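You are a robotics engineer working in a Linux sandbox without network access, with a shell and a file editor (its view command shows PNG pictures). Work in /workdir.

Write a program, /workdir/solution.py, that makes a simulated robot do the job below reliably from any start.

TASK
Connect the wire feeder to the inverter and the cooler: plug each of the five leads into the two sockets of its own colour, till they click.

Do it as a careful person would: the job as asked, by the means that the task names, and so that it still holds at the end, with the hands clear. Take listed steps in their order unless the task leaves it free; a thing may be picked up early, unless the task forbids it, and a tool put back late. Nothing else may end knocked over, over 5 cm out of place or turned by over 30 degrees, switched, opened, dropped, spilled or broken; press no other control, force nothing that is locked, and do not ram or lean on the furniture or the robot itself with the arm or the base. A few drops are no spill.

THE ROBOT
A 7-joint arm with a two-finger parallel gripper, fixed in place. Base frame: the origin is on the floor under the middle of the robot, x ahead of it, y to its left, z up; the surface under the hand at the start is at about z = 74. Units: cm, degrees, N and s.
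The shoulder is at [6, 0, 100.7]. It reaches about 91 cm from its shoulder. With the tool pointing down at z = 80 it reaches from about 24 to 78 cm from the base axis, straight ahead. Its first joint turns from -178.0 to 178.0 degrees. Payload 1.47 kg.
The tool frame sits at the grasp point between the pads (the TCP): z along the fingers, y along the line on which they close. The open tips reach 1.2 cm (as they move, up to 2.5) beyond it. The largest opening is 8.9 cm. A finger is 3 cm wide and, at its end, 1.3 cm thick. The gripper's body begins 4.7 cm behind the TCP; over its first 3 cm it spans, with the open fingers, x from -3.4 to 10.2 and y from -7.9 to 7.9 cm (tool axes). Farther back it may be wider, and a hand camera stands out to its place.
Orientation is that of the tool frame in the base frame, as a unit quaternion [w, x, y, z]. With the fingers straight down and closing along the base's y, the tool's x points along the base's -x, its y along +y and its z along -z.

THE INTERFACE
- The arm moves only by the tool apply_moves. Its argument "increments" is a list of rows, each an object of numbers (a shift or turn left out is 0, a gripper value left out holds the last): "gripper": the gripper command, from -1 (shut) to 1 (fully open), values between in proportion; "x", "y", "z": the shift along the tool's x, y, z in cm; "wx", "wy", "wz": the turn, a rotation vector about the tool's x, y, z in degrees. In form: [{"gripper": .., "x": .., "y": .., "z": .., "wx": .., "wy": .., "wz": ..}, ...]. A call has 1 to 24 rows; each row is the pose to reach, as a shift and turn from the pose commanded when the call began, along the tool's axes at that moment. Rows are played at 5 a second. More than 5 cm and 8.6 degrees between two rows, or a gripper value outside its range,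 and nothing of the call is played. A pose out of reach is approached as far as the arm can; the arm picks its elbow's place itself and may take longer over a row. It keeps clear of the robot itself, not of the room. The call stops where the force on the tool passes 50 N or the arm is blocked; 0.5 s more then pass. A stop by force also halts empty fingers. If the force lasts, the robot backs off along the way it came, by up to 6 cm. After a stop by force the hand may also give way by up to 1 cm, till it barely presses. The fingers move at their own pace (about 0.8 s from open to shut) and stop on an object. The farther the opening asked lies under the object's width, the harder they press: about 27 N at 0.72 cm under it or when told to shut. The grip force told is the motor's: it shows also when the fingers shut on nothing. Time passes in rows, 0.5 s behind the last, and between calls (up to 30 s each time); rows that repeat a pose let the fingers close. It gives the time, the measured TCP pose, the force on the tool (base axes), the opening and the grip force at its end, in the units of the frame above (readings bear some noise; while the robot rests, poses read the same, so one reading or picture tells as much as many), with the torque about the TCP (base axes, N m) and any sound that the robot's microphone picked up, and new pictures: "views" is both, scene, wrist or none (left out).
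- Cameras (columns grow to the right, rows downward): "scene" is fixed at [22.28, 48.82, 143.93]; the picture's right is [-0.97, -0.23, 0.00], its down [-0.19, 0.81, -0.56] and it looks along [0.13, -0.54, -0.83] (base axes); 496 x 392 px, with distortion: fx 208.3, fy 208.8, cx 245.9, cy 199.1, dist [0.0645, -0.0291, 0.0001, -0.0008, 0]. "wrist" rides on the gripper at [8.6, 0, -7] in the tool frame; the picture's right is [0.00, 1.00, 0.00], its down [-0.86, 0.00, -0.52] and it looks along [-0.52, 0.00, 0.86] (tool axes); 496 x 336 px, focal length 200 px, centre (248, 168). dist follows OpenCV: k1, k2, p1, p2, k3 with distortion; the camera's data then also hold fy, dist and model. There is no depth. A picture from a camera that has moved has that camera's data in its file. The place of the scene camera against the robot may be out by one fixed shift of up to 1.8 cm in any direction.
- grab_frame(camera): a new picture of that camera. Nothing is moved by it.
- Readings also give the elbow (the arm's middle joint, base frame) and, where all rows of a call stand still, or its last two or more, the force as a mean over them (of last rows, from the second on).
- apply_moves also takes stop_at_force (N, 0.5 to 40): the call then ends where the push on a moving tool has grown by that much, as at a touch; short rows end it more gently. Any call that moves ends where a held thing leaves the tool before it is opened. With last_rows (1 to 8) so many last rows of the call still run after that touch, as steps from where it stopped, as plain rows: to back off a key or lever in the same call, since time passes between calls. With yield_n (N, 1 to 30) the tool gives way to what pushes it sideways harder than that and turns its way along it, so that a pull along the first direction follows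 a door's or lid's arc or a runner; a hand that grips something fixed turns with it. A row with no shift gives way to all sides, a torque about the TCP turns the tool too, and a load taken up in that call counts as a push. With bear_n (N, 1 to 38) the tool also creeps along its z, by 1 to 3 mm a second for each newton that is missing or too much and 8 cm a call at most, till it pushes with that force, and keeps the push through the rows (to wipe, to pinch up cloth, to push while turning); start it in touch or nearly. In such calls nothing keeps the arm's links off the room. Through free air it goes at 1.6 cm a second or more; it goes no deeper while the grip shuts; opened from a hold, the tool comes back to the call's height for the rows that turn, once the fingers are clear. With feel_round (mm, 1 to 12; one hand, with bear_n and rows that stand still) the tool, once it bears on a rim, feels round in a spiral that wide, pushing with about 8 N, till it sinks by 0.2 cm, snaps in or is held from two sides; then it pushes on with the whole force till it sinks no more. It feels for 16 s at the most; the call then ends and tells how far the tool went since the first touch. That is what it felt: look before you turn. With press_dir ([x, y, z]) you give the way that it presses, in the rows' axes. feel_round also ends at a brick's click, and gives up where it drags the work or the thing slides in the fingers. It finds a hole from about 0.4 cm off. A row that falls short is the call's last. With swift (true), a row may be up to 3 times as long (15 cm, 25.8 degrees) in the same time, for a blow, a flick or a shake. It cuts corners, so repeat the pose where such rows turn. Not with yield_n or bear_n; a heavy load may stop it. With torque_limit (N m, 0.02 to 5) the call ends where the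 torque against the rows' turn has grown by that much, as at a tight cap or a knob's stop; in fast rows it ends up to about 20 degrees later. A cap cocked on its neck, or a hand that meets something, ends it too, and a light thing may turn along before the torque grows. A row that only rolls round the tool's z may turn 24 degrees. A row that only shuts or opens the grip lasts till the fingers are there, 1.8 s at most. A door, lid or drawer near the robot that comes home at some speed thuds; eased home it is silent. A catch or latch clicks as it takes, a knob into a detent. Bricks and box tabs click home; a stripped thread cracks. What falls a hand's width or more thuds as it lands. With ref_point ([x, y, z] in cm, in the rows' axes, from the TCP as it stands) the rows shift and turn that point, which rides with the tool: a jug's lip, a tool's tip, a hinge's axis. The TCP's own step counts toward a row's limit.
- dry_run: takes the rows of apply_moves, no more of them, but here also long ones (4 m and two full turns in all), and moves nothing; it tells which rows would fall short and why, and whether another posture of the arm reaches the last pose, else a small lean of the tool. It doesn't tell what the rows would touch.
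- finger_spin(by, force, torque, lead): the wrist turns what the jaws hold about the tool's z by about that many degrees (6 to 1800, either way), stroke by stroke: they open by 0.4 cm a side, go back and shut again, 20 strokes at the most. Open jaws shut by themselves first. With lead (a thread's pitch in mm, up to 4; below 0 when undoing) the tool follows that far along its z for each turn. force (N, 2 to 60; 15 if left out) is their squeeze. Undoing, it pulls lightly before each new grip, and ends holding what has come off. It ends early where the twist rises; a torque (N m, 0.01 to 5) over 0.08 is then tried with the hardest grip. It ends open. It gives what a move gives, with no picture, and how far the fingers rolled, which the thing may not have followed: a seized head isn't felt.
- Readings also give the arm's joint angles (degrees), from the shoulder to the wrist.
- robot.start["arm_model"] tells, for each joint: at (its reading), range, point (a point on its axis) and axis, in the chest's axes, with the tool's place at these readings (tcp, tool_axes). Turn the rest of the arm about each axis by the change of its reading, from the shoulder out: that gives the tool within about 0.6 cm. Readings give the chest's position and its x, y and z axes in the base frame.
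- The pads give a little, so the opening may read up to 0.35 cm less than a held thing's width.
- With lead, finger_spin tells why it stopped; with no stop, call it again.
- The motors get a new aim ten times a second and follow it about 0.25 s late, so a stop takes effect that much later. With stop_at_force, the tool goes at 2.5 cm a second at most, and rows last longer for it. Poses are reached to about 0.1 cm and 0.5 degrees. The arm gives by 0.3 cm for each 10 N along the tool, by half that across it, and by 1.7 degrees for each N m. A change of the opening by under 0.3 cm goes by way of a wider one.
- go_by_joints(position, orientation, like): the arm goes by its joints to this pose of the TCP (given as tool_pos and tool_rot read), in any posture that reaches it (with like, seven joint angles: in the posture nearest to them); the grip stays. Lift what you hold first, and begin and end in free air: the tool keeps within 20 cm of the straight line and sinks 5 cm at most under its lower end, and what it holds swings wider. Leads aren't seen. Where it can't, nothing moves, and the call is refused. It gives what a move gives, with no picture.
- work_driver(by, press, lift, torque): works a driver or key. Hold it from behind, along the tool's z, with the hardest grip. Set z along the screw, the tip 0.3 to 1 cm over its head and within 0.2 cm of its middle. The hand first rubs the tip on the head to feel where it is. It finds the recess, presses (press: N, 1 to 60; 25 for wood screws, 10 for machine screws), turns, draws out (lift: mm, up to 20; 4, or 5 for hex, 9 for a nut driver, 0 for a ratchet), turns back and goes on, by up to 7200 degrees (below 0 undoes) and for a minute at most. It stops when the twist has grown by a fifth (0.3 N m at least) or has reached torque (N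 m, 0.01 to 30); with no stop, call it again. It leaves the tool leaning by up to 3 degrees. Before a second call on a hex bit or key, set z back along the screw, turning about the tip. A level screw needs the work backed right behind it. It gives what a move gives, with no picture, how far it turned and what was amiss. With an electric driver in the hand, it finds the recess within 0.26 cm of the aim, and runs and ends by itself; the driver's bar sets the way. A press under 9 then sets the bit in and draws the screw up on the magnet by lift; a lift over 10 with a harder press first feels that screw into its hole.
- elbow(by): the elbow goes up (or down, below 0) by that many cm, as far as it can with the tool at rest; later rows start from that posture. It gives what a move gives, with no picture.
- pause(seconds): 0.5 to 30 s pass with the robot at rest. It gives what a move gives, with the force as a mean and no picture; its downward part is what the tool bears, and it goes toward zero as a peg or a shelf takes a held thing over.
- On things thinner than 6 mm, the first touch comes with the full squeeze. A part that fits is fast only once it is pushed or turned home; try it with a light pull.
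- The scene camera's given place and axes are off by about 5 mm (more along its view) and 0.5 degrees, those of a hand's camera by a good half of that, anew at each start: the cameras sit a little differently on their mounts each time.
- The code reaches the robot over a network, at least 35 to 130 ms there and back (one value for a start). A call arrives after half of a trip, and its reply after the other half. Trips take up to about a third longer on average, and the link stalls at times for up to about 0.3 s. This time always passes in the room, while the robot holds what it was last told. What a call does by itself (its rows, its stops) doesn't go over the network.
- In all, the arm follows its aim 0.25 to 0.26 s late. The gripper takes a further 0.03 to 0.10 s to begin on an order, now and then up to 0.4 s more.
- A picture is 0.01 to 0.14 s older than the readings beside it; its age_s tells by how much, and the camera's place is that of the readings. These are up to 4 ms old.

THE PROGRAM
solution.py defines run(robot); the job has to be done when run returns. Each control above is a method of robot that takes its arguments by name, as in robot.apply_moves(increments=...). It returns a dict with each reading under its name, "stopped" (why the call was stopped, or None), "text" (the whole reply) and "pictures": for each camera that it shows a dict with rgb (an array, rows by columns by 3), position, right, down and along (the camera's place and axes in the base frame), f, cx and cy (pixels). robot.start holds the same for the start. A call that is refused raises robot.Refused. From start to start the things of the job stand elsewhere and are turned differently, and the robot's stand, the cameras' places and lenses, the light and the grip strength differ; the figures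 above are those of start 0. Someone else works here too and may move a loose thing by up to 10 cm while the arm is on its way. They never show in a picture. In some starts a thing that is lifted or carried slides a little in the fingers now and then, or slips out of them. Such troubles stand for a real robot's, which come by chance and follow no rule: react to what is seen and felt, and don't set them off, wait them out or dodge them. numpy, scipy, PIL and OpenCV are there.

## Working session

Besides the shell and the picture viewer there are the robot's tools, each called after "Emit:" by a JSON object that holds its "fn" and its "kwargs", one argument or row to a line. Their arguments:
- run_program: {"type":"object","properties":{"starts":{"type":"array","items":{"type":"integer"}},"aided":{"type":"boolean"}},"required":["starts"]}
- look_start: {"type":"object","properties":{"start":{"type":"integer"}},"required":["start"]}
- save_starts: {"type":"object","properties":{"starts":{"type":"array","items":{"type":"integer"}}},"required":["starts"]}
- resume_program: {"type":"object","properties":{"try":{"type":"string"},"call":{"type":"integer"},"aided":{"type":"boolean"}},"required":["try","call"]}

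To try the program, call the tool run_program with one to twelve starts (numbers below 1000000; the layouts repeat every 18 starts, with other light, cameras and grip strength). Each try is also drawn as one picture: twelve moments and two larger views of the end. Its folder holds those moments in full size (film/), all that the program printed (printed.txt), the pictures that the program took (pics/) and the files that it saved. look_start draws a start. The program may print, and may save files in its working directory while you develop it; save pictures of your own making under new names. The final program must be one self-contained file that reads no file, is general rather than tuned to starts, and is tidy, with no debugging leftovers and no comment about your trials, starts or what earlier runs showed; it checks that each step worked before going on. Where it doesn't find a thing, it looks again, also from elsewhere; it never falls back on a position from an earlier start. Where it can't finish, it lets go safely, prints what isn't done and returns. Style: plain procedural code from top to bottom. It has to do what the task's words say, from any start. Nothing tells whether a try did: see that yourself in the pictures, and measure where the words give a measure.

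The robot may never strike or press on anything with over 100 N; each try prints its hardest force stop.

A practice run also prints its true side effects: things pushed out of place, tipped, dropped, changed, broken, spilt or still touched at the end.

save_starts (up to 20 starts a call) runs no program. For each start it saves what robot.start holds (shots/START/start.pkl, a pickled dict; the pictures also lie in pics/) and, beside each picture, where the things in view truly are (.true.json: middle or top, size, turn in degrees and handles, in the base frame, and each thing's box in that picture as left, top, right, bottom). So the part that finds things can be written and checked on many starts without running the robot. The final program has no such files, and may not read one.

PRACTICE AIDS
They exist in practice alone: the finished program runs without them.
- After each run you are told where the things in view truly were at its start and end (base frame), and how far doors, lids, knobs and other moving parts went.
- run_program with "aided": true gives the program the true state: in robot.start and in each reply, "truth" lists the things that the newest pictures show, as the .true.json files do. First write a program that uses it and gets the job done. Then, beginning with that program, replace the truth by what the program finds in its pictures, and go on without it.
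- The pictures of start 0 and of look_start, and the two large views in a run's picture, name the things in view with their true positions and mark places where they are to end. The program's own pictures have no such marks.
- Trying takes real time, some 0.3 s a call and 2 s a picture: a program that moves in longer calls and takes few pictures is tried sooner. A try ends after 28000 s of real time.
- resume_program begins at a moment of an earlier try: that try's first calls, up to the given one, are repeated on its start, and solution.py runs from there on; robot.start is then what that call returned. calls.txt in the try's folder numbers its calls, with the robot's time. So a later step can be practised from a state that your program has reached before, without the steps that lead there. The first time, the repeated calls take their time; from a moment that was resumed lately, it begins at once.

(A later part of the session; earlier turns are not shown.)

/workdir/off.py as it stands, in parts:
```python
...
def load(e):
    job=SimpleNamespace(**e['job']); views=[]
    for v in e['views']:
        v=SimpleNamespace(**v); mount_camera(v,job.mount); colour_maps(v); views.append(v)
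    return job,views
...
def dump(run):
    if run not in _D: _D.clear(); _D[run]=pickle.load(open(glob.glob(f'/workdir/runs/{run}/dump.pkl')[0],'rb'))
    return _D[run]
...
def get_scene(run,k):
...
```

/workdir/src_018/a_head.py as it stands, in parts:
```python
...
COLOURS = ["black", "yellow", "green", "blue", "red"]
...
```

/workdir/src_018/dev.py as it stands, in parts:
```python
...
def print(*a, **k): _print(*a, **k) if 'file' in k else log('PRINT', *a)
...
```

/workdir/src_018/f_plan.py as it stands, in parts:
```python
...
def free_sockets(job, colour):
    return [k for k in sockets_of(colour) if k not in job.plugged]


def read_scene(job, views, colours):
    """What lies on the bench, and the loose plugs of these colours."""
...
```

View /workdir/tmp/a.png

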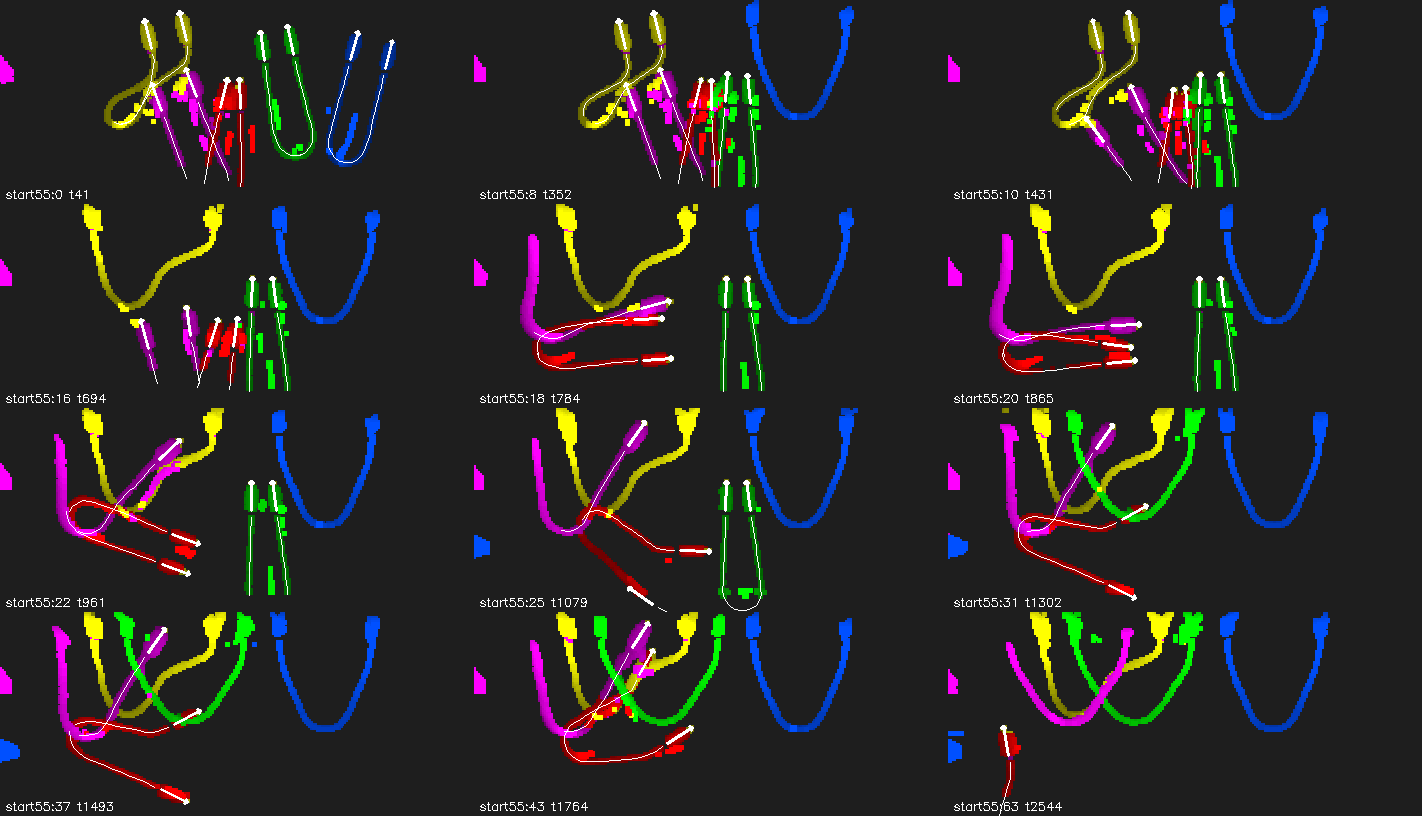

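```bash
cd /workdir && cat off.py && cat src/e_leads.py
```

```text
import pickle,glob,time,sys
for f in sorted(glob.glob('/workdir/src/[a-z]_*.py')): exec(compile(open(f).read(),f,'exec'))
np.set_printoptions(precision=2, suppress=True, linewidth=200)
def load(e):
    job=SimpleNamespace(**e['job']); views=[]
    for v in e['views']:
        v=SimpleNamespace(**v); mount_camera(v,job.mount); colour_maps(v); views.append(v)
    return job,views
PAL={'black':(255,0,255),'yellow':(0,255,255),'green':(0,255,0),'blue':(255,80,0),'red':(0,0,255)}
def paint(v):
    o=sum(v.maps[c][...,None]*np.array(PAL[c]) for c in PAL)
    return np.clip(o,0,255).astype(np.uint8)
def grid(ims,cols):
    while len(ims)%cols: ims.append(ims[0]*0)
    return np.vstack([np.hstack(ims[r:r+cols]) for r in range(0,len(ims),cols)])
LP=np.array([(40,40,40),(255,0,255),(0,255,255),(0,255,0),(255,80,0),(0,0,255),(110,60,110),(150,150,150)],np.uint8)
_D={}
def dump(run):
    if run not in _D: _D.clear(); _D[run]=pickle.load(open(glob.glob(f'/workdir/runs/{run}/dump.pkl')[0],'rb'))
    return _D[run]
def get_view(run,n,job):
    v=SimpleNamespace(**dump(run)['views'][n]); v.rgb=cv2.imdecode(v.png,1); mount_camera(v,job.mount); colour_maps(v); return v
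def get_scene(run,k):
    e=dump(run)['scenes'][k]; job=SimpleNamespace(**e['job'])
    views=[get_view(run,n,job) for n in e['views']]
    if not hasattr(job,'tried_spots'): job.tried_spots={c:[] for c in COLOURS}
    for k in ('setbacks','put_off','snags'):
        if not isinstance(getattr(job,k,None),Counter): setattr(job,k,Counter())
    if job.table_end>45: measure_table(job,views)
    for v in views: label_view(job,v)
    T=list({(t['name'],tuple(t['centre'])):t for v in views for t in (v.truth or []) if 'plug' in t['name']}.values())
    return job,views,e['colours'],T
def bright(v): return np.ascontiguousarray(np.clip(v.image**0.8*200,0,255).astype(np.uint8)[...,::-1])
def top(job,sc,K=12):
    im=np.full((34*K,84*K,3),30,np.uint8)
    def px(p):
        s,o,h=bench_coords(job,np.asarray(p)); return np.stack([(s+46)*K,o*K],-1).astype(np.int32)
    h=sc.matter[:,2]-job.origin[2]
    for i in np.argsort(h):
        p=px(sc.matter[i]); cv2.rectangle(im,tuple(p-2),tuple(p+2),tuple(int(x*(0.35+0.65*min(h[i]/5,1))) for x in LP[sc.labels[i]]),-1)
    for ps in sc.plugs.values():
        for p in ps:
            cv2.arrowedLine(im,tuple(px(p.centre-1.9*p.direction)),tuple(px(p.centre+3*p.direction)),(255,255,255),2); cv2.polylines(im,[px(p.cable)],False,(255,255,255),1)
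    return im
def mark(job,v,sc):
    im=bright(v)
    for ps in sc.plugs.values():
        for p in ps:
            q=project(v,np.array([p.centre-1.9*p.direction,p.centre+3*p.direction]))[0].astype(int)
            cv2.arrowedLine(im,tuple(q[0]),tuple(q[1]),(255,255,255),1,tipLength=.2)
    return im
# ---------------------------------------------------------------- finding the leads
# Each pixel is labelled as bare ground, as one of the COLOURS (1 to 5), as unsure or as hidden.

BARE, UNSURE, HIDDEN = 0, 6, 7
VOXEL = 0.33


def label_of(colour):
    return COLOURS.index(colour) + 1


def finger_reach(opening):
    """How far the fingertips are beyond the tool point."""
    return 2.5 - 0.6 * (opening / FULL_OPENING) ** 2


def box_corners(xs, ys, zs):
    return np.array([[x, y, z] for x in xs for y in ys for z in zs], float)


def hand_mask(view):
    """The pixels that the hand covers."""
    mask = np.zeros(view.rgb.shape[:2], np.uint8)
    half, tip = view.opening / 2.0, finger_reach(view.opening)
    boxes = [box_corners((-3.4, 2.6), (-8, 8), (-4.7, -4.6))]
    for side in (-1, 1):
        boxes.append(box_corners((-1.7, 1.7), (side * (half - 0.1), side * (half + 1.2)), (-2, tip + 0.1)))
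        boxes.append(box_corners((-1.9, 1.9), (side * (half - 0.3), side * (half + 3.2)), (-4.7, tip - 2.6)))
    for box in boxes:
        pixels, _ = project(view, view.tool_place + box @ view.tool_axes.T)
        cv2.fillConvexPoly(mask, cv2.convexHull(np.round(pixels).astype(np.int32)), 1)
    return mask > 0


def segment(view):
    """Label each pixel by its colour. Near a lead, what may be a glint or a shadow is left open."""
    maps = np.array([view.maps[colour] for colour in HUE])
    labels = np.where(view.shade < 0.42, label_of("black"), BARE).astype(np.uint8)
    coloured = maps.sum(axis=0) > 0.5
    labels[coloured] = np.array([label_of(colour) for colour in HUE])[maps.argmax(axis=0)[coloured]]
    disc = cv2.getStructuringElement(cv2.MORPH_ELLIPSE, (19, 19))
    near_black = cv2.dilate((labels == label_of("black")).astype(np.uint8), disc) > 0
    enclosed = cv2.morphologyEx((labels != BARE).astype(np.uint8), cv2.MORPH_CLOSE, disc) > 0
    dim = (view.shade < 0.6) | (enclosed & (view.image.max(axis=2) < 0.75))
    labels[(labels == BARE) & ((near_black & dim) | (enclosed & (view.saturation > 0.14)))] = UNSURE
    specks = cv2.morphologyEx((labels == BARE).astype(np.uint8), cv2.MORPH_TOPHAT, np.ones((3, 3), np.uint8)) > 0
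    labels[specks & near_black] = UNSURE
    return labels


def label_view(job, view):
    """Label the pixels, leaving out the hand, the print on the fronts and the dark floor."""
    rows, columns = np.indices(view.rgb.shape[:2])
    rays = np.dstack([(np.dstack([columns, rows]) - view.centre) / view.focal, np.ones(rows.shape)])
    rays = rays @ view.axes.T
    side, out, height = bench_coords(job, view.place)
    to_table = height / np.maximum(-rays[..., 2], 1e-3)
    to_front = out / np.maximum(rays @ job.inward, 1e-3)
    side, out, height = bench_coords(job, view.place + rays * np.minimum(to_table, to_front)[..., None])
    view.plain = np.pad(np.where(hand_mask(view), HIDDEN, segment(view)), 1, constant_values=HIDDEN)
    labels = view.plain[1:-1, 1:-1].astype(np.uint8)
    off_table = (out < 0.25) | (out > job.table_depth - 0.4) | (side > job.table_end - 0.4)
    labels[off_table & np.isin(labels, (label_of("black"), UNSURE))] = HIDDEN
    labels[(out > 0.25) & off_table & (labels == BARE)] = HIDDEN
    for place in bench_coords(job, job.sockets)[0]:
        labels[(out < 0.01) & (np.hypot(side - place, height - SOCKET_HEIGHT) < DISC_RADIUS + 0.25)] = HIDDEN
    view.labels = np.pad(labels, 1, constant_values=HIDDEN)
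    view.solid = cv2.distanceTransform((view.labels != BARE).astype(np.uint8), cv2.DIST_L2, 3)
    view.solid[view.labels == HIDDEN] = 99.0


def pixel_index(view, points):
    """Where points fall in the padded label picture, as flat indices, and their depths."""
    pixels, depth = project(view, points)
    height, width = view.labels.shape
    column = np.clip(pixels[..., 0] + 1.5, 0, width - 1).astype(np.int32)
    row = np.clip(pixels[..., 1] + 1.5, 0, height - 1).astype(np.int32)
    return row * width + column, depth


def measure_table(job, views):
    """Find the table's front edge and its right end, where the bright top stops."""
    def edge(steps, points):
        bright = np.array([np.median(sample(view.image.max(axis=2), project(view, points)[0], 0.0), axis=1)
                           for view in views]).max(axis=0)
        return steps[np.flatnonzero(np.r_[bright[1:], 0.0] < 0.45)[0]]

    steps = np.arange(25.0, 55.0, 0.25)
    job.table_end = edge(steps, bench_point(job, steps[:, None], np.arange(4.0, 24.0), 0.0))
    job.table_depth = edge(steps, bench_point(job, np.arange(-25.0, 20.0), steps[:, None], 0.0))


def carve(job, views, sides, outs):
    """The small cubes over a part of the table that no picture sees through.

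    Gives their places, their colours' labels, and the radius of the ball that fits round each
    in all pictures but one, since a glint may look like bare ground.
    """
    grid = np.meshgrid(np.arange(*sides, VOXEL), np.arange(max(outs[0], 0.4), outs[1], VOXEL),
                       np.arange(0.4, 8.0, VOXEL), indexing="ij")
    points = bench_point(job, *(axis.ravel() for axis in grid))
    votes, room = np.zeros((len(points), HIDDEN + 1), np.int8), np.full((len(points), 2), 9.0)
    for view in views:
        grown = np.where(view.labels == BARE, cv2.dilate(view.labels, cv2.getStructuringElement(cv2.MORPH_CROSS, (3, 3))),
                         view.labels)
        index, depth = pixel_index(view, points)
        seen = grown.ravel()[index]
        kept = seen != BARE
        points, votes = points[kept], votes[kept]
        votes[np.arange(len(points)), seen[kept]] += 1
        room = np.sort(np.column_stack([room[kept], (view.solid.ravel()[index] * depth / view.focal)[kept]]))[:, :2]
    colours = votes[:, 1:UNSURE]
    kept = (colours.max(axis=1) >= 2) & (3 * colours.max(axis=1) >= votes[:, 1:HIDDEN].sum(axis=1))
    sure = (room[:, 0] > 0) & (colours.sum(axis=1) >= 3 * votes[:, UNSURE])
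    return SimpleNamespace(points=points[kept], votes=votes[kept], room=room[kept, 1], sure=sure[kept],
                           labels=colours[kept].argmax(axis=1) + 1)


def evidence(colour, own, other, bare, unsure=0.0):
    """A table of scores by label."""
    table = np.full(HIDDEN + 1, float(other))
    table[[BARE, UNSURE, HIDDEN, label_of(colour)]] = bare, unsure, 0.0, own
    return table


def plug_scores(views, colour, centres, directions):
    """How well plugs at these poses fit the pictures: about 1 for a plug that is seen whole."""
    radius = PLUG_RADIUS[colour]
    body = evidence(colour, 1.0, 0.15, -2.0, 0.3 if colour == "black" else -0.3) / 24.0
    beside = evidence(colour, -1.0, 0.0, 0.0) / 24.0
    cable = evidence(colour, 1.0, 0.2, -1.0) / 20.0
    pin = evidence(colour, -1.0, 0.0, 0.0) / 20.0
    if colour != "yellow":
        pin[label_of("yellow")] = (2.0 if colour == "black" else 1.0) / 20.0
    probes = [(t, w * radius, body) for t in (-1.55, -0.8, 0.0, 0.8, 1.55) for w in (-0.8, -0.3, 0.3, 0.8)]
    probes += [(t, w * (radius + 0.35), beside) for t in (-1.4, -0.5, 0.5, 1.4) for w in (-1, 1)]
    probes += [(t, w * 0.9 * radius, beside) for t in (-2.9, 2.8) for w in (-1, 1)] + [(3.7, 0.0, beside)]
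    probes += [(t, 0.0, cable) for t in (-3.5, -4.1, -4.7)] + [(t, 0.0, pin) for t in (2.3, 2.6, 2.9)]
    along, across, tables = (np.array(column) for column in zip(*probes))
    total, weight = 0.0, 0.0
    for view in views:
        sideways = unit(np.cross(directions, view.place - centres))
        points = (centres[:, None] + along[:, None] * directions[:, None] + across[:, None] * sideways[:, None])
        seen = view.labels.ravel()[pixel_index(view, points)[0]]
        total = total + tables[np.arange(len(probes)), seen].sum(axis=1)
        weight = weight + (seen[:, :20] != HIDDEN).mean(axis=1)
    return total / np.maximum(weight, 2.0)


def outline(view, colour, centre, direction):
    """Points on a plug's outline as this view sees it, and steps that lead outward from them."""
    radius = 1.03 * PLUG_RADIUS[colour]
    sideways = unit(np.cross(direction, view.place - centre))
    facing = np.cross(sideways, direction)
    offsets, tangents, outward = [], [], []
    for side in (-1, 1):
        for t, r in [(t, radius) for t in np.linspace(-1.5, 1.5, 7)] + [(-3.5, CABLE_RADIUS[colour])]:
            offsets.append(t * direction + side * r * sideways)
            tangents.append(direction)
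            outward.append(side * sideways)
    for end in (-1, 1):
        open_face = end * direction @ (view.place - centre - end * HALF_BODY * direction) > 0
        bulge = -facing if open_face else facing
        whole = not open_face and (colour != "black" or end > 0)
        for angle in np.radians((-50, -25, 0, 25, 50) if whole else (-50, 50)):
            offsets.append(end * HALF_BODY * direction + radius * (np.cos(angle) * bulge + np.sin(angle) * sideways))
            tangents.append(np.cos(angle) * sideways - np.sin(angle) * bulge)
            outward.append(end * direction)
    return np.array(offsets), np.array(tangents), np.array(outward)


def find_edges(view, colour, pixels, normals, span):
    """How far along each normal the plug's colour ends most sharply, and whether it does."""
    inside = view.image.max(axis=2) if colour == "black" else 1.3 - view.maps[colour]
    steps = span[:, None] * np.linspace(-1.0, 1.0, 31)
    before, after = (sample(inside, pixels[:, None] + (steps + k)[..., None] * normals[:, None]) for k in (-0.8, 0.8))
    rise = (after - before) / np.sqrt(after + 0.05)
    at = np.arange(len(pixels)), (rise * np.exp(-0.7 * (steps / span[:, None]) ** 2)).argmax(axis=1)
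    return steps[at], (rise[at] > 0.1) & (np.abs(steps[at]) < 0.95 * span)


def refine_plug(job, views, colour, centre, direction):
    """Fit a plug's pose to the edges of its body; gives the pose and the share of edges found."""
    for reach in (0.6, 0.45, 0.3, 0.25):
        across = unit(np.cross(UP, direction))
        lever = np.array([np.cross(direction, across), across])
        rows, gaps, tried = [], [], 0
        for view in views:
            offsets, tangents, outward = outline(view, colour, centre, direction)
            points = centre + offsets
            pixels, depth = project(view, points)
            along = project(view, points + 0.1 * tangents)[0] - pixels
            normals = unit(along[:, ::-1] * (1, -1))
            normals *= np.sign(((project(view, points + 0.1 * outward)[0] - pixels) * normals).sum(1))[:, None]
            gap, found = find_edges(view, colour, pixels, normals, reach * view.focal / depth + 1.0)
            just_inside = view.labels.ravel()[pixel_index(view, points - 0.2 * outward)[0]]
            in_sight = np.isin(just_inside, (BARE, UNSURE, label_of(colour)))
            tried += in_sight.sum()
            found &= in_sight
            moves = np.stack([((project(view, points + 0.01 * e)[0] - pixels) * normals).sum(1) / 0.01
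                              for e in np.eye(3)], axis=1)
            turns = (moves @ lever.T) * (offsets @ direction)[:, None]
            rows.append(np.column_stack([moves, turns, view.focal / depth])[found])
            gaps.append(gap[found])
        rows, gaps = np.vstack(rows), np.concatenate(gaps)
        ends = np.array([-HALF_BODY, HALF_BODY])
        rises = np.column_stack([np.tile(UP, (2, 1)), np.outer(ends, lever[:, 2]), np.zeros(2)])
        sunk = job.origin[2] + PLUG_RADIUS[colour] - centre[2] - ends * direction[2]
        change, on_table = np.zeros(6), np.zeros(2)
        for _ in range(6):
            weights = 1.0 / (1.0 + ((gaps - rows @ change) / (2.5 * reach)) ** 2)
            change = np.linalg.solve(
                (rows.T * weights) @ rows + (rises.T * on_table) @ rises + np.diag([3, 3, 3, 30, 30, 300]),
                (rows.T * weights) @ gaps + (rises.T * on_table) @ sunk)
            on_table = 1e4 * (rises @ change < sunk)
        centre, direction = centre + change[:3], unit(direction + change[3:5] @ lever)
    return centre, direction, (np.abs(gaps - rows @ change) < 1.0).sum() / max(tried, 1)


def trace_cable(job, views, colour, centre, direction):
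    """Points along the cable, about 1 cm apart, from the plug's ferrule on."""
    table = evidence(colour, 1.0, 0.3, -1.0)
    floor = job.origin[2] + CABLE_RADIUS[colour]
    point, back = centre - (HALF_BODY + FERRULE_LENGTH) * direction, -direction
    yaws, pitches = (grid.ravel() for grid in np.meshgrid(np.arange(-27.0, 28.0, 3.0), np.arange(-12.0, 13.0, 3.0)))
    path = [point]
    for _ in range(18):
        ways = heading(yaw_of(back) + yaws, 0.8 * pitch_of(back) + pitches)
        ahead = point + ways[:, None] * np.array([0.7, 1.3, 1.9, 2.5])[:, None]
        ahead[..., 2] = np.maximum(ahead[..., 2], floor)
        score, weight = 0.0, 0.0
        for view in views:
            sideways = 0.7 * CABLE_RADIUS[colour] * unit(np.cross(ways, view.place - point))[:, None]
            seen = view.labels.ravel()[pixel_index(view, np.concatenate([ahead - sideways, ahead + sideways], 1))[0]]
            score, weight = score + table[seen].mean(axis=1), weight + (seen != HIDDEN).mean(axis=1)
        score = score / np.maximum(weight, 1.5) - 0.003 * np.abs(yaws) - 0.006 * np.abs(pitches)
        if score.max() < 0.1:
            break
        step = point + ways[score.argmax()]
        step[2] = max(step[2], floor)
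        point, back = step, unit(step - point)
        path.append(point)


def fit_plug(job, views, colour, centre, direction):
    centre, direction, fit = refine_plug(job, views, colour, centre, direction)
    score = plug_scores(views, colour, centre[None], direction[None])[0]
    return SimpleNamespace(colour=colour, centre=centre, direction=direction, fit=fit, score=score)


def find_plugs(job, views, hull, colour, count):
    """Up to so many loose plugs of a colour, the plainest first."""
    radius = PLUG_RADIUS[colour]
    side, out, height = bench_coords(job, hull.points)
    likely = ((hull.votes[:, label_of(colour)] >= 1) & (hull.room > 0.6 * radius) & (height > radius - 0.25)
              & (out > 1.0) & ~((height > 3.5) & (out < 4.5)) & (side > -40.0) & (side < job.table_end))
    centres = hull.points[likely][np.argsort(-hull.votes[likely, label_of(colour)] - hull.room[likely])[:2500]]
    if not len(centres):
        return []
    yaws = np.arange(0.0, 360.0, 12.0)
    scores = np.array([plug_scores(views, colour, centres, np.tile(heading(yaw), (len(centres), 1))) for yaw in yaws])
    plugs = []
    for _ in range(20):
        if len(plugs) == count + 3 or scores.max() < 0.15:
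            break
        k, n = np.unravel_index(scores.argmax(), scores.shape)
        near = np.flatnonzero(np.linalg.norm(centres - centres[n], axis=1) < 0.8)
        tries = np.array([(m, yaws[k] + yaw, pitch) for m in near for yaw in (-6, 0, 6) for pitch in (-24, -12, 0, 12, 24)])
        starts, directions = centres[tries[:, 0].astype(int)], heading(tries[:, 1], tries[:, 2])
        best = (plug_scores(views, colour, starts, directions) - 0.002 * np.abs(tries[:, 2])).argmax()
        plug = fit_plug(job, views, colour, starts[best], directions[best])
        scores[np.ix_(np.abs(wrap(yaws - yaws[k])) < 40.0, near)] = -1.0
        seated = any(np.linalg.norm(job.sockets[k] - HALF_BODY * job.inward - plug.centre) < 2.0 for k in job.plugged)
        if plug.score > 0.35 and plug.fit > 0.25 and plug.score + 2.0 * plug.fit > 1.4 and not seated:
            plugs.append(plug)
            offsets = centres - plug.centre
            along = offsets @ plug.direction
            beside = np.linalg.norm(np.cross(offsets, plug.direction), axis=1)
            scores[:, (np.abs(along) < 3.0) & (beside < 1.4 * radius)] = -1.0
    chosen = []
    for plug in sorted(plugs, key=lambda plug: -plug.score - 0.5 * plug.fit):
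        if all(np.linalg.norm(plug.centre - other.centre) > 1.7 * radius for other in chosen):
            plug.cable = trace_cable(job, views, colour, plug.centre, plug.direction)
            chosen.append(plug)
    return chosen[:count]


def standing_out(job, views, socket):
    """How far the body of the plug in a socket stands out from it; 0 if the socket is empty."""
    colour = SOCKETS[socket][0]
    outs, radius, shares = np.arange(2.6, 6.6, 0.1), PLUG_RADIUS[colour], []
    for view in sorted(views, key=lambda view: np.linalg.norm(view.place - job.sockets[socket]))[:3]:
        sight = unit(view.place - job.sockets[socket] + 2 * HALF_BODY * job.inward)
        sideways, slant = unit(np.cross(job.inward, sight)), 0.6 * radius * abs(sight @ job.inward)
        points = (job.sockets[socket] - (outs + slant)[:, None, None] * job.inward
                  + np.linspace(-1.3, 1.3, 27)[:, None] * sideways)
        seen = view.plain.ravel()[pixel_index(view, points)[0]]
        if (seen != HIDDEN).all():
            shares.append((seen == label_of(colour)).sum(axis=1) * 0.1 / (2.0 * radius))
    thick = np.median(shares, axis=0) > 0.66 if shares else [False]
    return outs[0] + 0.1 * np.sum(thick) if any(thick[:8]) else 0.0
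```

```bash
cd /workdir && mkdir -p tmp/sc && cat > cache.py <<'E'
# cache.py run... -> pickles of every survey scene (no views) in tmp/sc
from off import *
from multiprocessing import Pool
import os
def one(run):
    out=[]
    for k,e in enumerate(dump(run)['scenes']):
        if len(e['colours'])<5: continue
        job,views,cols,T=get_scene(run,k); sc=read_scene(job,views,COLOURS); sc.views=None
        out.append((k,e['clock'],job,sc))
    pickle.dump(out,open(f'tmp/sc/{run}.pkl','wb'))
Pool(2).map(one,sys.argv[1:],1)
E
cat > cov.py <<'E'
from off import *
for run in sys.argv[1:]:
    print('==',run)
    for k,t,job,sc in pickle.load(open(f'tmp/sc/{run}.pkl','rb')):
        s=' '.join('%s%d/%d<'%(c[:3],i,len(p.cable))+','.join('%s%.0f'%(v.colour[:3]+'*#'[len(free_sockets(job,v.colour))==0]*(len(free_sockets(job,v.colour))<2),v.back) for v in p.covers) for c,ps in sc.plugs.items() for i,p in enumerate(ps) if p.covers)
        print(int(t),''.join(str(x) for x in sorted(job.plugged)),s)
E
export OMP_NUM_THREADS=1; time python cache.py 018_start55 018_start109 018_start73 018_start91; python cov.py 018_start55 018_start109 018_start73 018_start91
```

```text
== 018_start55
41  bla0/15<red11 bla1/12<yel-1 yel1/19<bla14
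117  bla0/15<yel-2,red11 bla1/12<yel-1 yel1/19<red21,bla21
196  bla0/15<red11 bla1/12<yel-1 yel1/19<bla14 red0/12<gre2
272 6 bla0/12<yel-1 bla1/15<red11 yel1/19<red20,bla21 gre0/14<blu*7 red1/13<gre3
352 68 bla0/15<red11 bla1/12<yel-2 yel1/19<bla14
431 68 bla0/8<yel-1 bla1/14<red10 red1/12<gre3
508 68 bla0/6<yel-1
594 168 
694 1468 
784 01468 bla0/19<red13 red0/19<bla*19
865 01468 bla0/19<red16 red0/19<bla*18
961 01468 bla0/19<red14 red1/19<bla*21
1060 01468 bla0/19<red16
1079 01468 bla0/19<red16
1174 012468 bla0/19<red16,gre*9 red0/17<gre*10
1193 012468 bla0/19<red17,gre*9 red0/19<bla*21 red1/18<gre*10
1286 0124568 bla0/19<red16,gre#6 red0/19<gre#2,bla*21
1302 0124568 bla0/19<red17,gre#6 red1/19<gre#1,bla*21
1380 0124568 bla0/19<yel#14,red17,gre#6 red0/18<gre#2
1397 0124568 bla0/19<red17,gre#6 red0/19<bla*21
1475 0124568 bla0/19<yel#13,red16,gre#6 red0/19<gre#1,bla*21
1493 0124568 bla0/19<red17,gre#6 red1/17<gre#1
1600 0124568 bla0/19<yel#15,red16,gre#8 red0/19<gre#-2 red1/16<yel#3,gre#6
1682 0124568 bla0/19<red17,gre#8 red1/19<yel#6,gre#7,bla*18
1764 0124568 bla0/19<red17,gre#8 red1/19<yel#5,gre#7,bla*19
1850 0124568 bla0/19<red17,gre#8 red1/19<yel#3,gre#7,bla*19
1942 0124568 bla0/19<red15,gre#7 red0/19<gre#0,bla*21 red1/19<yel#3,gre#7
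2027 0124568 bla0/19<yel#14,red15,gre#7 red0/19<yel#3,gre#1,bla*18
2119 0124568 bla0/19<red18,gre#6 red0/19<yel#1,gre#-2,bla*15 red1/5<yel#3
2204 0124568 bla0/19<yel#5,red15,gre#7 red0/18<yel#-0,gre#1,bla*11
2223 0124568 bla0/19<yel#13,red15,gre#7 red0/19<yel#-0,gre#1,bla*12
2311 0124568 bla0/19<yel#8,gre#1 red0/7<bla*1
2331 0124568 bla0/19<yel#8,gre#2 red0/13<bla*1
2419 0124568 red0/7<bla*2
2436 0124568 red0/13<bla*2
2529 01234568 
2544 01234568 
2650 012345678 
2665 012345678 
2690 012345678 
2704 012345678 
2729 012345678 
2744 012345678 
2771 012345678 
2786 012345678 
2809 012345678 
2824 012345678 
2850 012345678 
2867 012345678 
2892 012345678 
2905 012345678 
2935 012345678 
2949 012345678 
2976 012345678 
2990 012345678 
3013 012345678 
3029 012345678 
3054 012345678 
3070 012345678 
3100 012345678 
3114 012345678 
== 018_start109
53  bla0/12<yel-1 bla1/15<red11 yel1/19<bla14
141  bla0/12<yel-1 bla1/14<red11 yel0/19<red21,bla21
227  bla0/12<yel-1 bla1/15<red11 yel0/19<red21,bla21 yel1/16<bla10 gre1/14<bla3 red0/12<gre3,bla3 red1/12<bla3
321  bla0/12<yel-1 bla1/15<yel-2,red11 yel1/19<bla14 red0/12<bla3 red1/13<bla3
400 6 bla0/12<yel-1 bla1/15<red11 yel0/19<red21,bla21 yel1/17<bla10 gre0/8<blu*3 gre1/9<red3 red0/13<bla3
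495 68 bla0/12<yel-1 bla1/15<red11 yel1/19<bla14 red1/13<bla3
589 68 bla0/16<red17 bla1/7<yel-2 red0/12<bla3 red1/11<bla3
678 68 bla0/6<yel-2 red1/7<bla3
767 168 red1/7<bla3
865 1468 red0/7<bla1 red1/7<bla3
963 01468 bla0/19<red13 red0/19<bla*19
1046 01468 bla0/19<red15 red0/19<bla*18 red1/15<bla*14
1123 012468 bla0/19<red15,gre*7 red0/19<bla*19
1218 0124568 bla0/19<red15,gre#-2 red0/19<bla*19
1346 01234568 
1364 01234568 red1/19<bla#21
1459 01234568 red1/19<yel#3,bla#18
1551 01234568 red1/19<yel#3,bla#18
1631 01234568 red1/19<bla#20
1714 01234568 red1/18<yel#2,bla#20
1796 01234568 red1/19<yel#3,bla#18
1892 01234568 red1/19<yel#3,bla#13
1984 01234568 red1/19<yel#3,bla#12
2081 01234568 red1/19<yel#20,bla#21
2246 01234568 red1/19<yel#20,bla#21
2419 01234568 red1/19<yel#20,bla#21
2524 01234568 red1/19<yel#3,bla#10
2611 01245689 bla0/10<red*11,gre#12 red0/19<yel#3,bla*9
2649 01245689 bla0/9<red*11,gre#11 red0/19<yel#3,gre#2,bla*8
2732 01245689 bla0/9<gre#11 red0/19<yel#3,bla*8
2766 01245689 bla0/10<red*12,gre#12 red0/19<yel#3,bla*9
2874 0124689 red0/19<yel#3,gre*17,bla*8
2904 0124689 red0/6<yel#3,bla*8
3005 0124689 bla0/8<red*10 gre0/4<yel#3,bla*3 red0/6<yel#3,gre*8,bla*6
3040 0124689 gre0/4<yel#1,bla*3 red0/6<yel#3,gre*8,bla*6
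3123 0124689 gre0/5<yel#-1,red*-0,bla*1 red0/19<yel#2,bla*6
3155 0124689 gre0/5<red*-0,bla*1
3188 0124689 gre0/5<red*-0,bla*1 red0/19<yel#2,bla*6
3222 0124689 gre0/5<yel#-2,red*-0,bla*1
3309 0124689 gre0/5<red*-0,bla*2 red0/1<yel#3
3389 0124689 gre0/5<red*-0,bla*1 red0/19<yel#3,bla*6
== 018_start73
50  bla0/12<yel-1 bla1/15<red11 yel0/16<bla9 yel1/19<bla14 red0/13<bla3
130  bla0/12<yel-1 bla1/15<red11 yel0/19<bla14 red0/13<bla3
213  bla0/13<yel-1 bla1/15<red11 yel0/19<red21,bla21 red0/13<bla3 red1/12<gre3,bla3
298  bla0/12<yel-1 bla1/15<red11 yel1/19<red20,bla21 red0/13<bla3 red1/12<bla3
371 6 bla0/12<yel-1 bla1/15<red11 yel1/19<bla14 gre0/10<blu*3 gre1/11<red3 red0/13<bla3
460 68 bla0/12<yel-1 bla1/15<red11 yel0/16<bla9 yel1/19<red21,bla21 red1/13<bla3
534 68 bla1/11<red9
621 168 bla1/11<red9
715 1468 bla1/11<red9 red1/11<gre1
793 01468 bla0/19<yel#9,red13 red0/19<yel#3,bla*18
880 01468 bla0/19<yel#10,red13 red1/19<bla*20
974 013468 
1060 013468 red0/19<bla#21 red1/1<bla#-2
1135 0123468 red0/19<yel#9,gre*7,bla#17 red1/19<gre*4
1235 01234568 red1/17<gre#1,bla#17
1326 01234568 red1/19<gre#4,bla#13
1403 01234568 red1/19<gre#3,bla#12
1484 01234568 red1/19<gre#5,bla#12
1564 01234568 red1/19<yel#-0,gre#5,bla#13
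1640 01234568 red1/19<gre#5,bla#14
1725 01234568 red1/19<gre#5,bla#15
1806 01234568 red1/19<gre#6,bla#14
1890 01234568 red0/19<gre#2 red1/19<gre#6,bla#14
1967 01234568 red0/19<gre#3,bla#12 red1/8<gre#9,bla#-1
1991 01234568 red0/19<yel#3,gre#2,bla#12 red1/8<yel#2,gre#9,bla#-1
2015 01234568 red0/19<gre#2,bla#12 red1/8<yel#1,gre#9
2080 01234568 red0/19<gre#3,bla#13 red1/8<yel#2,gre#10,bla#-2
2149 01234568 red0/19<bla#19 red1/15<bla#-1
2210 01234568 
2225 01234568 
2317 012345678 red0/19<yel#2,bla#1
2393 012345678 red0/15<gre#3
2456 012345678 
2518 012345678 red0/17<blu#19,gre#-0
2594 012345678 
== 018_start91
48  bla0/12<yel-1 bla1/15<yel-2,red11 yel0/17<bla9 yel1/19<red21,bla21 red0/13<bla1
129  bla0/12<yel-1 bla1/15<red11 yel0/16<bla10 yel1/19<bla14
210  bla0/12<yel-1 bla1/15<red10 yel1/19<red20,bla21 gre1/14<bla3 red0/14<bla3 red1/13<gre3,bla3
278  bla0/15<red11 bla1/12<yel-1 yel0/17<bla10 yel1/19<red21,bla21
350 6 bla0/13<yel-1 bla1/15<red11 yel1/19<red20,bla21 gre1/9<blu*3
433 68 bla0/12<yel-1 bla1/15<red11 yel1/19<bla14 red1/13<bla2
514 68 bla0/16<red17 bla1/8<yel-2
594 68 bla1/6<yel-2 red1/7<bla3
678 168 red1/7<bla3
768 1468 red1/7<bla3
847 01468 bla0/19<red13 red1/19<bla*19
932 012468 bla0/19<yel#3,red12,gre*10 red0/19<gre*7,bla*20 red1/19<gre*5
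1033 0124568 bla0/19<yel#3,red12,gre#3 red1/19<gre#0,bla*20
1123 0124568 bla0/19<yel#1,red13,gre#6 red1/19<gre#3,bla*18
1202 0124568 bla0/19<yel#8,red12,gre#6 red1/19<gre#3,bla*19
1288 0124568 bla0/19<yel#3,red12,gre#8 red0/19<yel#2,gre#7,bla*20 red1/19<gre#3
1382 0124568 bla0/19<yel#3,red15,gre#6 red1/19<yel#3,gre#2,bla*16
1468 0124568 bla0/19<yel#3,red12,gre#8 red1/19<gre#3,bla*18
1557 0124568 bla0/19<yel#8,red12,gre#9 red0/19<gre#-0 red1/19<gre#6,bla*19
1643 0124568 bla0/19<yel#3,red17,gre#9 red1/19<bla*11
1741 0124568 bla0/19<yel#3,red14,gre#9 red1/19<yel#3,bla*6
1824 01245689 bla0/19<yel#3,gre#10 red0/19<blu#13
1905 01245689 bla0/19<yel#-2,gre#6 red0/19<blu#12
1996 01245689 red0/19<blu#12
2079 012345689 red0/19<blu#13
2137 012345689 red0/19<blu#12
2196 012345689 red0/19<blu#13
2254 012345689 red0/19<blu#13
2319 012345689 
real	6m25.258s
user	12m4.386s
sys	0m7.757s
```

```bash
cd /workdir && cat mkexp.py ed.py build.sh pv.py; cat src/c_pic.py; sed -n 1,200p src/d_sockets.py
```

```text
from off import *
benches={}
for k in (11,14,4,3):
    D=dump('011_start%d'%k); job=SimpleNamespace(**D['job'])
    benches[k]=dict(origin=job.origin.tolist(),yaw=job.yaw,sockets=job.sockets.tolist())
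src=''.join(open(f).read() for f in sorted(glob.glob('src/[a-g]_*.py')))
src+='''
B=%r
import sys,re
def run(robot):
    job = SimpleNamespace(robot=robot, arm=robot.start["arm_model"], chest=np.array(robot.start["chest position"]), mount=np.zeros(6), heard=[],failed_grasps=[],plugged=set())
    job.shoulder = job.chest + job.arm["point"][0]
    take_reading(job, robot.start)
    T=[t for t in robot.start['truth'] if 'plug' in t['name']]
    b=B[KEY(T)]; set_bench(job,b['origin'],b['yaw']); job.sockets=np.array(b['sockets'])
    rng=np.random.default_rng(1); out=open('log.txt','w')
    scene=SimpleNamespace(matter=np.zeros((0,3)),labels=np.zeros(0))
    n=0
    while n<28:
        sock=int(rng.integers(10)); s=np.clip(SOCKETS[sock][1]+rng.uniform(-28,28),-33,31); o=rng.uniform(6,21); y=rng.uniform(-25,25)
        plug=SimpleNamespace(colour='red',centre=bench_point(job,s,o,0.84),direction=heading(job.yaw+y)); plug.cable=plug.centre-np.outer([3,5],plug.direction)
        g=best_plugging(job,scene,plug,sock)
        if g is None: continue
        n+=1
        held=holding(g,g.place,g.axes); front,axes=socket_pose(job,held,sock,-3.5,g.roll)
        hover=backed_off(job,g.place,g.axes); above=over_bench(job,hover,12,13)
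        poses=[(hover,g.axes),(g.place,g.axes),lifted(job,g.place,g.axes,held),lifted(job,front,axes,held),socket_pose(job,held,sock,2.0,g.roll)]
        res=[]
        def test():
            t=robot.dry_run(increments=rows_along(job,poses,100,45))['text']
            m=re.search(r'row (\\d+): (joint \\d|\\w+ \\w+ \\w+)',t)
            res.append('ok' if 'fall short' not in t else (m[1]+':'+m[2].replace('joint ','j') if m else t[:60])); return res[-1]=='ok'
        az=azimuth(job,above)
        for via in (0,1):
            rewind(job,az,g.wind)
            if via:
                p=job.shoulder+37*heading(az); p[2]=job.origin[2]+21
                move(job,p,tool_axes(az+25*g.wind,0)@turn([0,0,0]) if 0 else turn(18*heading(az+90))@tool_axes(az+25*g.wind,0))
                j2=job.reply['joint angles'][1]
            move(job,above,g.axes)
            test()
            try:
                take_reading(job,robot.elbow(by=-3)); test()
            except robot.Refused: res.append('ref')
        print('r %%2.0f az %%3.0f wt %%3.0f | az %%3.0f wt %%3.0f w %%2d j2 %%3.0f'%%(np.linalg.norm((g.place-job.shoulder)[:2]),az,g.wind*wrap(yaw_of(g.axes[:,1])-90-azimuth(job,g.place)),azimuth(job,front),g.wind*wrap(job.yaw-azimuth(job,front)),g.wind,j2),*res,file=out,flush=True)
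''' % benches
keys={k:np.mean([t['centre'] for t in dump('011_start%d'%k)['views'][0]['truth'] if 'plug' in t['name']],0).tolist() for k in benches}
src+='\nKEYS=%r\ndef KEY(T):\n    m=np.mean([t["centre"] for t in T],0); return min(KEYS,key=lambda k:np.linalg.norm(m-KEYS[k]))\n'%keys
open('solution.py','w').write(src); print(keys)
def sub(f,a,b,n=1):
    s=open('/workdir/src/'+f).read(); assert s.count(a)==n or (n==0 and a in s),(f,a,s.count(a)); open('/workdir/src/'+f,'w').write(s.replace(a,b))
def cut(f,start,end,b):
    s=open('/workdir/src/'+f).read(); i=s.index(start); j=s.index(end,i) if end else len(s); open('/workdir/src/'+f,'w').write(s[:i]+b+s[j:])
#!/bin/sh
cd /workdir
if [ "$1" = final ]; then cat src/[a-z]_*.py > solution.py; else cat src/[a-z]_*.py src/dev.py > solution.py; fi
python -m pyflakes solution.py 2>/dev/null | head; python -m py_compile solution.py
# pv.py run:scene ... -> the planner's choice on top views
from off import *
def one(a):
    run,t=a; k=[i for i,e in enumerate(dump(run)['scenes']) if len(e['colours'])==5 and e['clock']<=t+1][-1]; job,views,cols,T=get_scene(run,k); K=6; a=run+' t%d'%t
    sc=read_scene(job,views,COLOURS); im=top(job,sc,K); t0=time.time()
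    px=lambda p:np.stack([(bench_coords(job,p)[0]+46)*K,bench_coords(job,p)[1]*K],-1).astype(np.int32)
    for c in COLOURS: cv2.polylines(im,[px(loop_path(job,c))],False,tuple(int(x*.45) for x in LP[label_of(c)]),1)
    task=choose_task(job,sc); txt='none'
    if task:
        g=plugging_grasps(job,task.plug,task.socket); txt='%s->%d %s g%.0f'%(task.plug.colour[:4],task.socket,''.join(c[0] if c!='black' else 'k' for c in task.loops),g[0].cost if g else 99)
        cv2.circle(im,tuple(px(task.plug.centre)),14,(0,160,255),2)
        if 1:
            ms=possible_moves(job,task)
            if ms:
                m=ms[0]; h=holding(m.grasp,m.grasp.place,m.grasp.axes); c=m.place+m.axes@h.centre; d=m.axes@h.direction
                cv2.arrowedLine(im,tuple(px(c-1.9*d)),tuple(px(c+3*d)),(0,160,255),2); cv2.line(im,tuple(px(m.grasp.place)),tuple(px(m.place)),(255,255,0),1)
                txt+=' T'*bool(trap(job,task))+' move %.0f/%.0f %s'%(m.grasp.cost,m.cost,'body' if m.grasp.on_body else 'cable')
    cv2.putText(im,a[4:]+' r%.0f '%bench_coords(job,job.shoulder)[0]+txt+' %.0fs'%(time.time()-t0),(5,198),0,.42,(255,255,255),1); return im
from multiprocessing import Pool
A=[]
for a in sys.argv[1:]:
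    if 'start' in a: run=a
    else: A.append((run,int(a)))
cv2.imwrite('tmp/a.png',grid(Pool(2).map(one,A,1),3))
# ---------------------------------------------------------------- pictures

def colour_maps(view):
    """For each lead's colour a map that is 1 on it, 0.5 at its edge and 0 off it."""
    image = view.rgb.astype(np.float32)
    top = image.max(axis=2)
    grey = (image.min(axis=2) > 0.67 * top) & (top < 245)
    grey &= top >= np.percentile(top[grey], 65)
    view.image = image / np.median(image[grey], axis=0)
    hue, saturation, value = cv2.split(cv2.cvtColor(view.image, cv2.COLOR_RGB2HSV))
    view.maps = {}
    for colour, middle in HUE.items():
        near = np.clip((30.0 - np.abs(wrap(hue - middle))) / 10.0, 0, 1)
        strong = np.clip(0.5 + 0.9 * (saturation / EDGE_SATURATION[colour] - 1.0), 0, 1)
        view.maps[colour] = near * strong * np.clip((value - 0.1) / 0.08, 0, 1)
    ground = cv2.blur(cv2.morphologyEx(cv2.blur(view.image.min(axis=2), (3, 3)), cv2.MORPH_CLOSE,
                                       np.ones((71, 71), np.uint8)), (21, 21))
    view.shade, view.saturation = value / np.maximum(ground, 0.05), saturation
    dark = np.clip(0.5 + (0.52 - view.shade) / 0.36, 0, 1)
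    view.maps["black"] = dark * (1.0 - np.maximum.reduce(list(view.maps.values())))


def mount_camera(view, mount):
    """Correct the camera's given pose by the error of its mounting (shift, turn)."""
    view.place = view.given_place + view.given_axes @ mount[:3]
    view.axes = view.given_axes @ turn(mount[3:])


def project(view, points):
    """Pixels (column, row) of points, and their depths."""
    local = (points - view.place) @ view.axes
    depth = np.maximum(local[..., 2], 0.01)
    return view.centre + view.focal * local[..., :2] / depth[..., None], depth


def sample(image, pixels, outside=0.0):
    flat = np.clip(pixels, -9.0, 9999.0).reshape(-1, 2).astype(np.float32)
    grid = np.resize(flat, (len(flat) // 1024 + 1, 1024, 2))
    values = cv2.remap(image, grid, None, cv2.INTER_LINEAR, borderValue=(outside,) * 3)
    return values.reshape((-1,) + image.shape[2:])[:len(flat)].reshape(pixels.shape[:-1] + image.shape[2:])


def make_view(job, reply):
    shot = reply["pictures"]["wrist"]
    view = SimpleNamespace(
        rgb=shot["rgb"], focal=shot["f"], centre=np.array([shot["cx"], shot["cy"]]),
        given_place=np.array(shot["position"], float),
        given_axes=np.column_stack([shot["right"], shot["down"], shot["along"]]),
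        tool_place=job.place, tool_axes=job.axes, opening=reply["grip_width"])
    mount_camera(view, job.mount)
    colour_maps(view)
    return view


def look_from(job, place, axes, wind):
    """A picture from this pose of the tool, with the fingers wide open."""
    travel(job, place, axes, wind, opening=FULL_OPENING)
    play(job, [{}], views="wrist")
    return make_view(job, job.reply)


# ---------------------------------------------------------------- finding the sockets

def match_socket_row(job, view):
    """Find the row of coloured discs in a picture from afar: score, yaw and middle."""
    cell = 0.6
    x, y = np.meshgrid(*(np.arange(-100.0, 100.0, cell),) * 2)
    grid = np.stack([x, y, np.full_like(x, ROUGH_TABLE_Z + SOCKET_HEIGHT)], axis=-1)
    pixels, _ = project(view, grid)
    blobs = {colour: np.minimum(cv2.GaussianBlur(sample(view.maps[colour], pixels), (0, 0), 1.4) / 0.5, 1)
             for colour in HUE}
    best = (0.0, 0.0, None)
    looking = yaw_of(view.axes[:, 2])
    for yaw in looking + np.arange(-90.0, 90.0, 1.5):
        dx, dy, _ = -heading(yaw - 90.0) / cell
        score = sum(cv2.warpAffine(blobs[colour], np.float32([[1, 0, side * dx], [0, 1, side * dy]]), x.shape)
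                    for colour, side in SOCKETS if colour in HUE)
        if score.max() > best[0]:
            best = (score.max(), yaw, grid.reshape(-1, 3)[score.argmax()])
    return best


def find_disc(job, view, colour, guess, search):
    """The pixel of a socket's middle, from the rim of its disc; None if that isn't well seen."""
    cell = 0.2
    span = np.arange(-round((search + 2.7) / cell), round((search + 2.7) / cell) + 1) * cell
    across, upward = np.meshgrid(span, span)
    patch = guess + across[..., None] * job.right + upward[..., None] * UP
    radius = np.hypot(across, upward)
    ring, around = (radius > 1.2) & (radius < 1.85), (radius > 2.15) & (radius < 2.7)
    kernel = (ring / ring.sum() - around / around.sum()).astype(np.float32)
    response = cv2.filter2D(sample(view.maps[colour], project(view, patch)[0]), -1, kernel)
    response[radius > search] = 0.0
    if response.max() < 0.35:
        return None
    middle = patch.reshape(-1, 3)[response.argmax()]

    angles, radii = np.arange(72) * np.pi / 36, np.linspace(1.45, 2.5, 22)
    circle = np.column_stack([np.cos(angles), np.sin(angles), np.ones(72)])
    spokes = circle[:, :2] @ np.array([job.right, UP])
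    for _ in range(4):
        rays = sample(view.image, project(view, middle + spokes[:, None] * radii[:, None])[0], 9.0)
        inner, outer = rays[:, :3].mean(axis=1), rays[:, -3:].mean(axis=1)
        disc, panel = np.median(inner, axis=0), np.median(outer, axis=0)
        contrast = np.linalg.norm(disc - panel)
        good = ((np.linalg.norm(inner - disc, axis=1) < 0.3 * contrast)
                & (np.linalg.norm(outer - panel, axis=1) < 0.3 * contrast))
        if good.sum() < 30:
            return None
        step = (inner - outer)[good, None]
        inside = ((rays[good] - outer[good, None]) * step).sum(-1) / (step ** 2).sum(-1)
        rim = radii[0] + (np.clip(inside, -0.1, 1.1).sum(axis=1) - 0.5) * (radii[1] - radii[0])
        fit = np.linalg.lstsq(circle[good], rim, rcond=None)[0]
        middle = middle + fit[0] * job.right + fit[1] * UP
    if good.sum() < 54 or np.std(circle[good] @ fit - rim) > 0.07 or abs(fit[2] - DISC_RADIUS) > 0.3:
        return None
    return project(view, middle)[0]


def adjust_sockets(job, views, search):
    """Solve for the sockets' places and the camera's mounting; gives each socket's sightings."""
    sightings = [[(k, find_disc(job, view, colour, job.sockets[k], search))
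                  for k, (colour, _) in enumerate(SOCKETS) if colour in HUE or search < 2.0]
                 for view in views]
    sightings = [[(k, pixel) for k, pixel in seen if pixel is not None] for seen in sightings]
    counts = np.bincount([k for seen in sightings for k, _ in seen], minlength=len(SOCKETS))
    if (counts >= 2).sum() < 4:
        raise Trouble("too few sockets seen")
    sides = np.array([side for _, side in SOCKETS])

    def misfit(values):
        mount, middle, yaw, offsets = values[:6], values[6:9], values[9], values[10:].reshape(-1, 3)
        sockets = middle + sides[:, None] * heading(yaw - 90.0) + offsets
        errors = [mount, 0.2 * offsets.ravel()]
        errors += [3.0 * np.diff(offsets[list(machine)], axis=0).ravel() for machine in MACHINES]
        for view, seen in zip(views, sightings):
            mount_camera(view, mount)
            errors += [project(view, sockets[k])[0] - pixel for k, pixel in seen]
        return np.concatenate(errors)

    start = np.r_[job.mount, job.origin + SOCKET_HEIGHT * UP, job.yaw, np.zeros(3 * len(SOCKETS))]
    values = least_squares(misfit, start, loss="soft_l1", f_scale=0.5, max_nfev=25).x
    if np.median(np.abs(misfit(values))) > 1.0:
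        raise Trouble("the pictures of the sockets don't agree")
    job.mount = values[:6]
    job.sockets = values[6:9] + sides[:, None] * heading(values[9] - 90.0) + values[10:].reshape(-1, 3)
    along, middle = np.polyfit(sides, job.sockets, 1)
    set_bench(job, middle - SOCKET_HEIGHT * UP, yaw_of(along) + 90.0)
    return counts


def socket_view(job, side, out, height, yaw, tilt, roll=0.0):
    axes = turn(roll * heading(job.yaw + yaw)) @ tool_axes(job.yaw + yaw, tilt)
    return look_from(job, bench_point(job, side, out, height), axes, 1)


def measure_sockets(job):
    """Look at the fronts from several sides, first from a safe distance."""
    job.sockets = bench_point(job, [side for _, side in SOCKETS], 0.0, SOCKET_HEIGHT)
    views = [socket_view(job, side, 19.0, 21.0, yaw, 25.0) for side, yaw in ((18, 0), (0, 5), (-16, 20))]
    adjust_sockets(job, views, 4.0)
    for pose in ((-23, 10, 12, 20, 25), (-10, 11, 13, 50, 10), (2, 9, 12, 5, 5, -20),
                 (12, 11, 14, 45, 35), (22, 10, 12, 5, 25, 15), (14, 11, 13, -25, 15)):
        views.append(socket_view(job, *pose))
    counts = adjust_sockets(job, views, 1.0)
    for k in np.flatnonzero(counts < 2):
        views += [socket_view(job, SOCKETS[k][1] + side, 10, 12, 10 + 3 * side, 25) for side in (0, 6)]
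    if counts.min() < 2 and adjust_sockets(job, views, 1.5).min() < 1:
        raise Trouble("a socket isn't to be seen")


def find_sockets(job):
    """Find the machines, turning to look around if they aren't in the first picture."""
    view = make_view(job, job.robot.start)
    for toward in (0.0, 40.0, -40.0, 80.0, -80.0, None):
        score, yaw, middle = match_socket_row(job, view)
        if score > 3.3:
            set_bench(job, middle - SOCKET_HEIGHT * UP, yaw)
            try:
                return measure_sockets(job)
            except Trouble as trouble:
                print("Looking again:", trouble)
                job.mount = np.zeros(6)
        if toward is not None:
            view = look_from(job, *home_pose(job, toward, 1), 1)
    raise Trouble("the machines' sockets weren't found")
```

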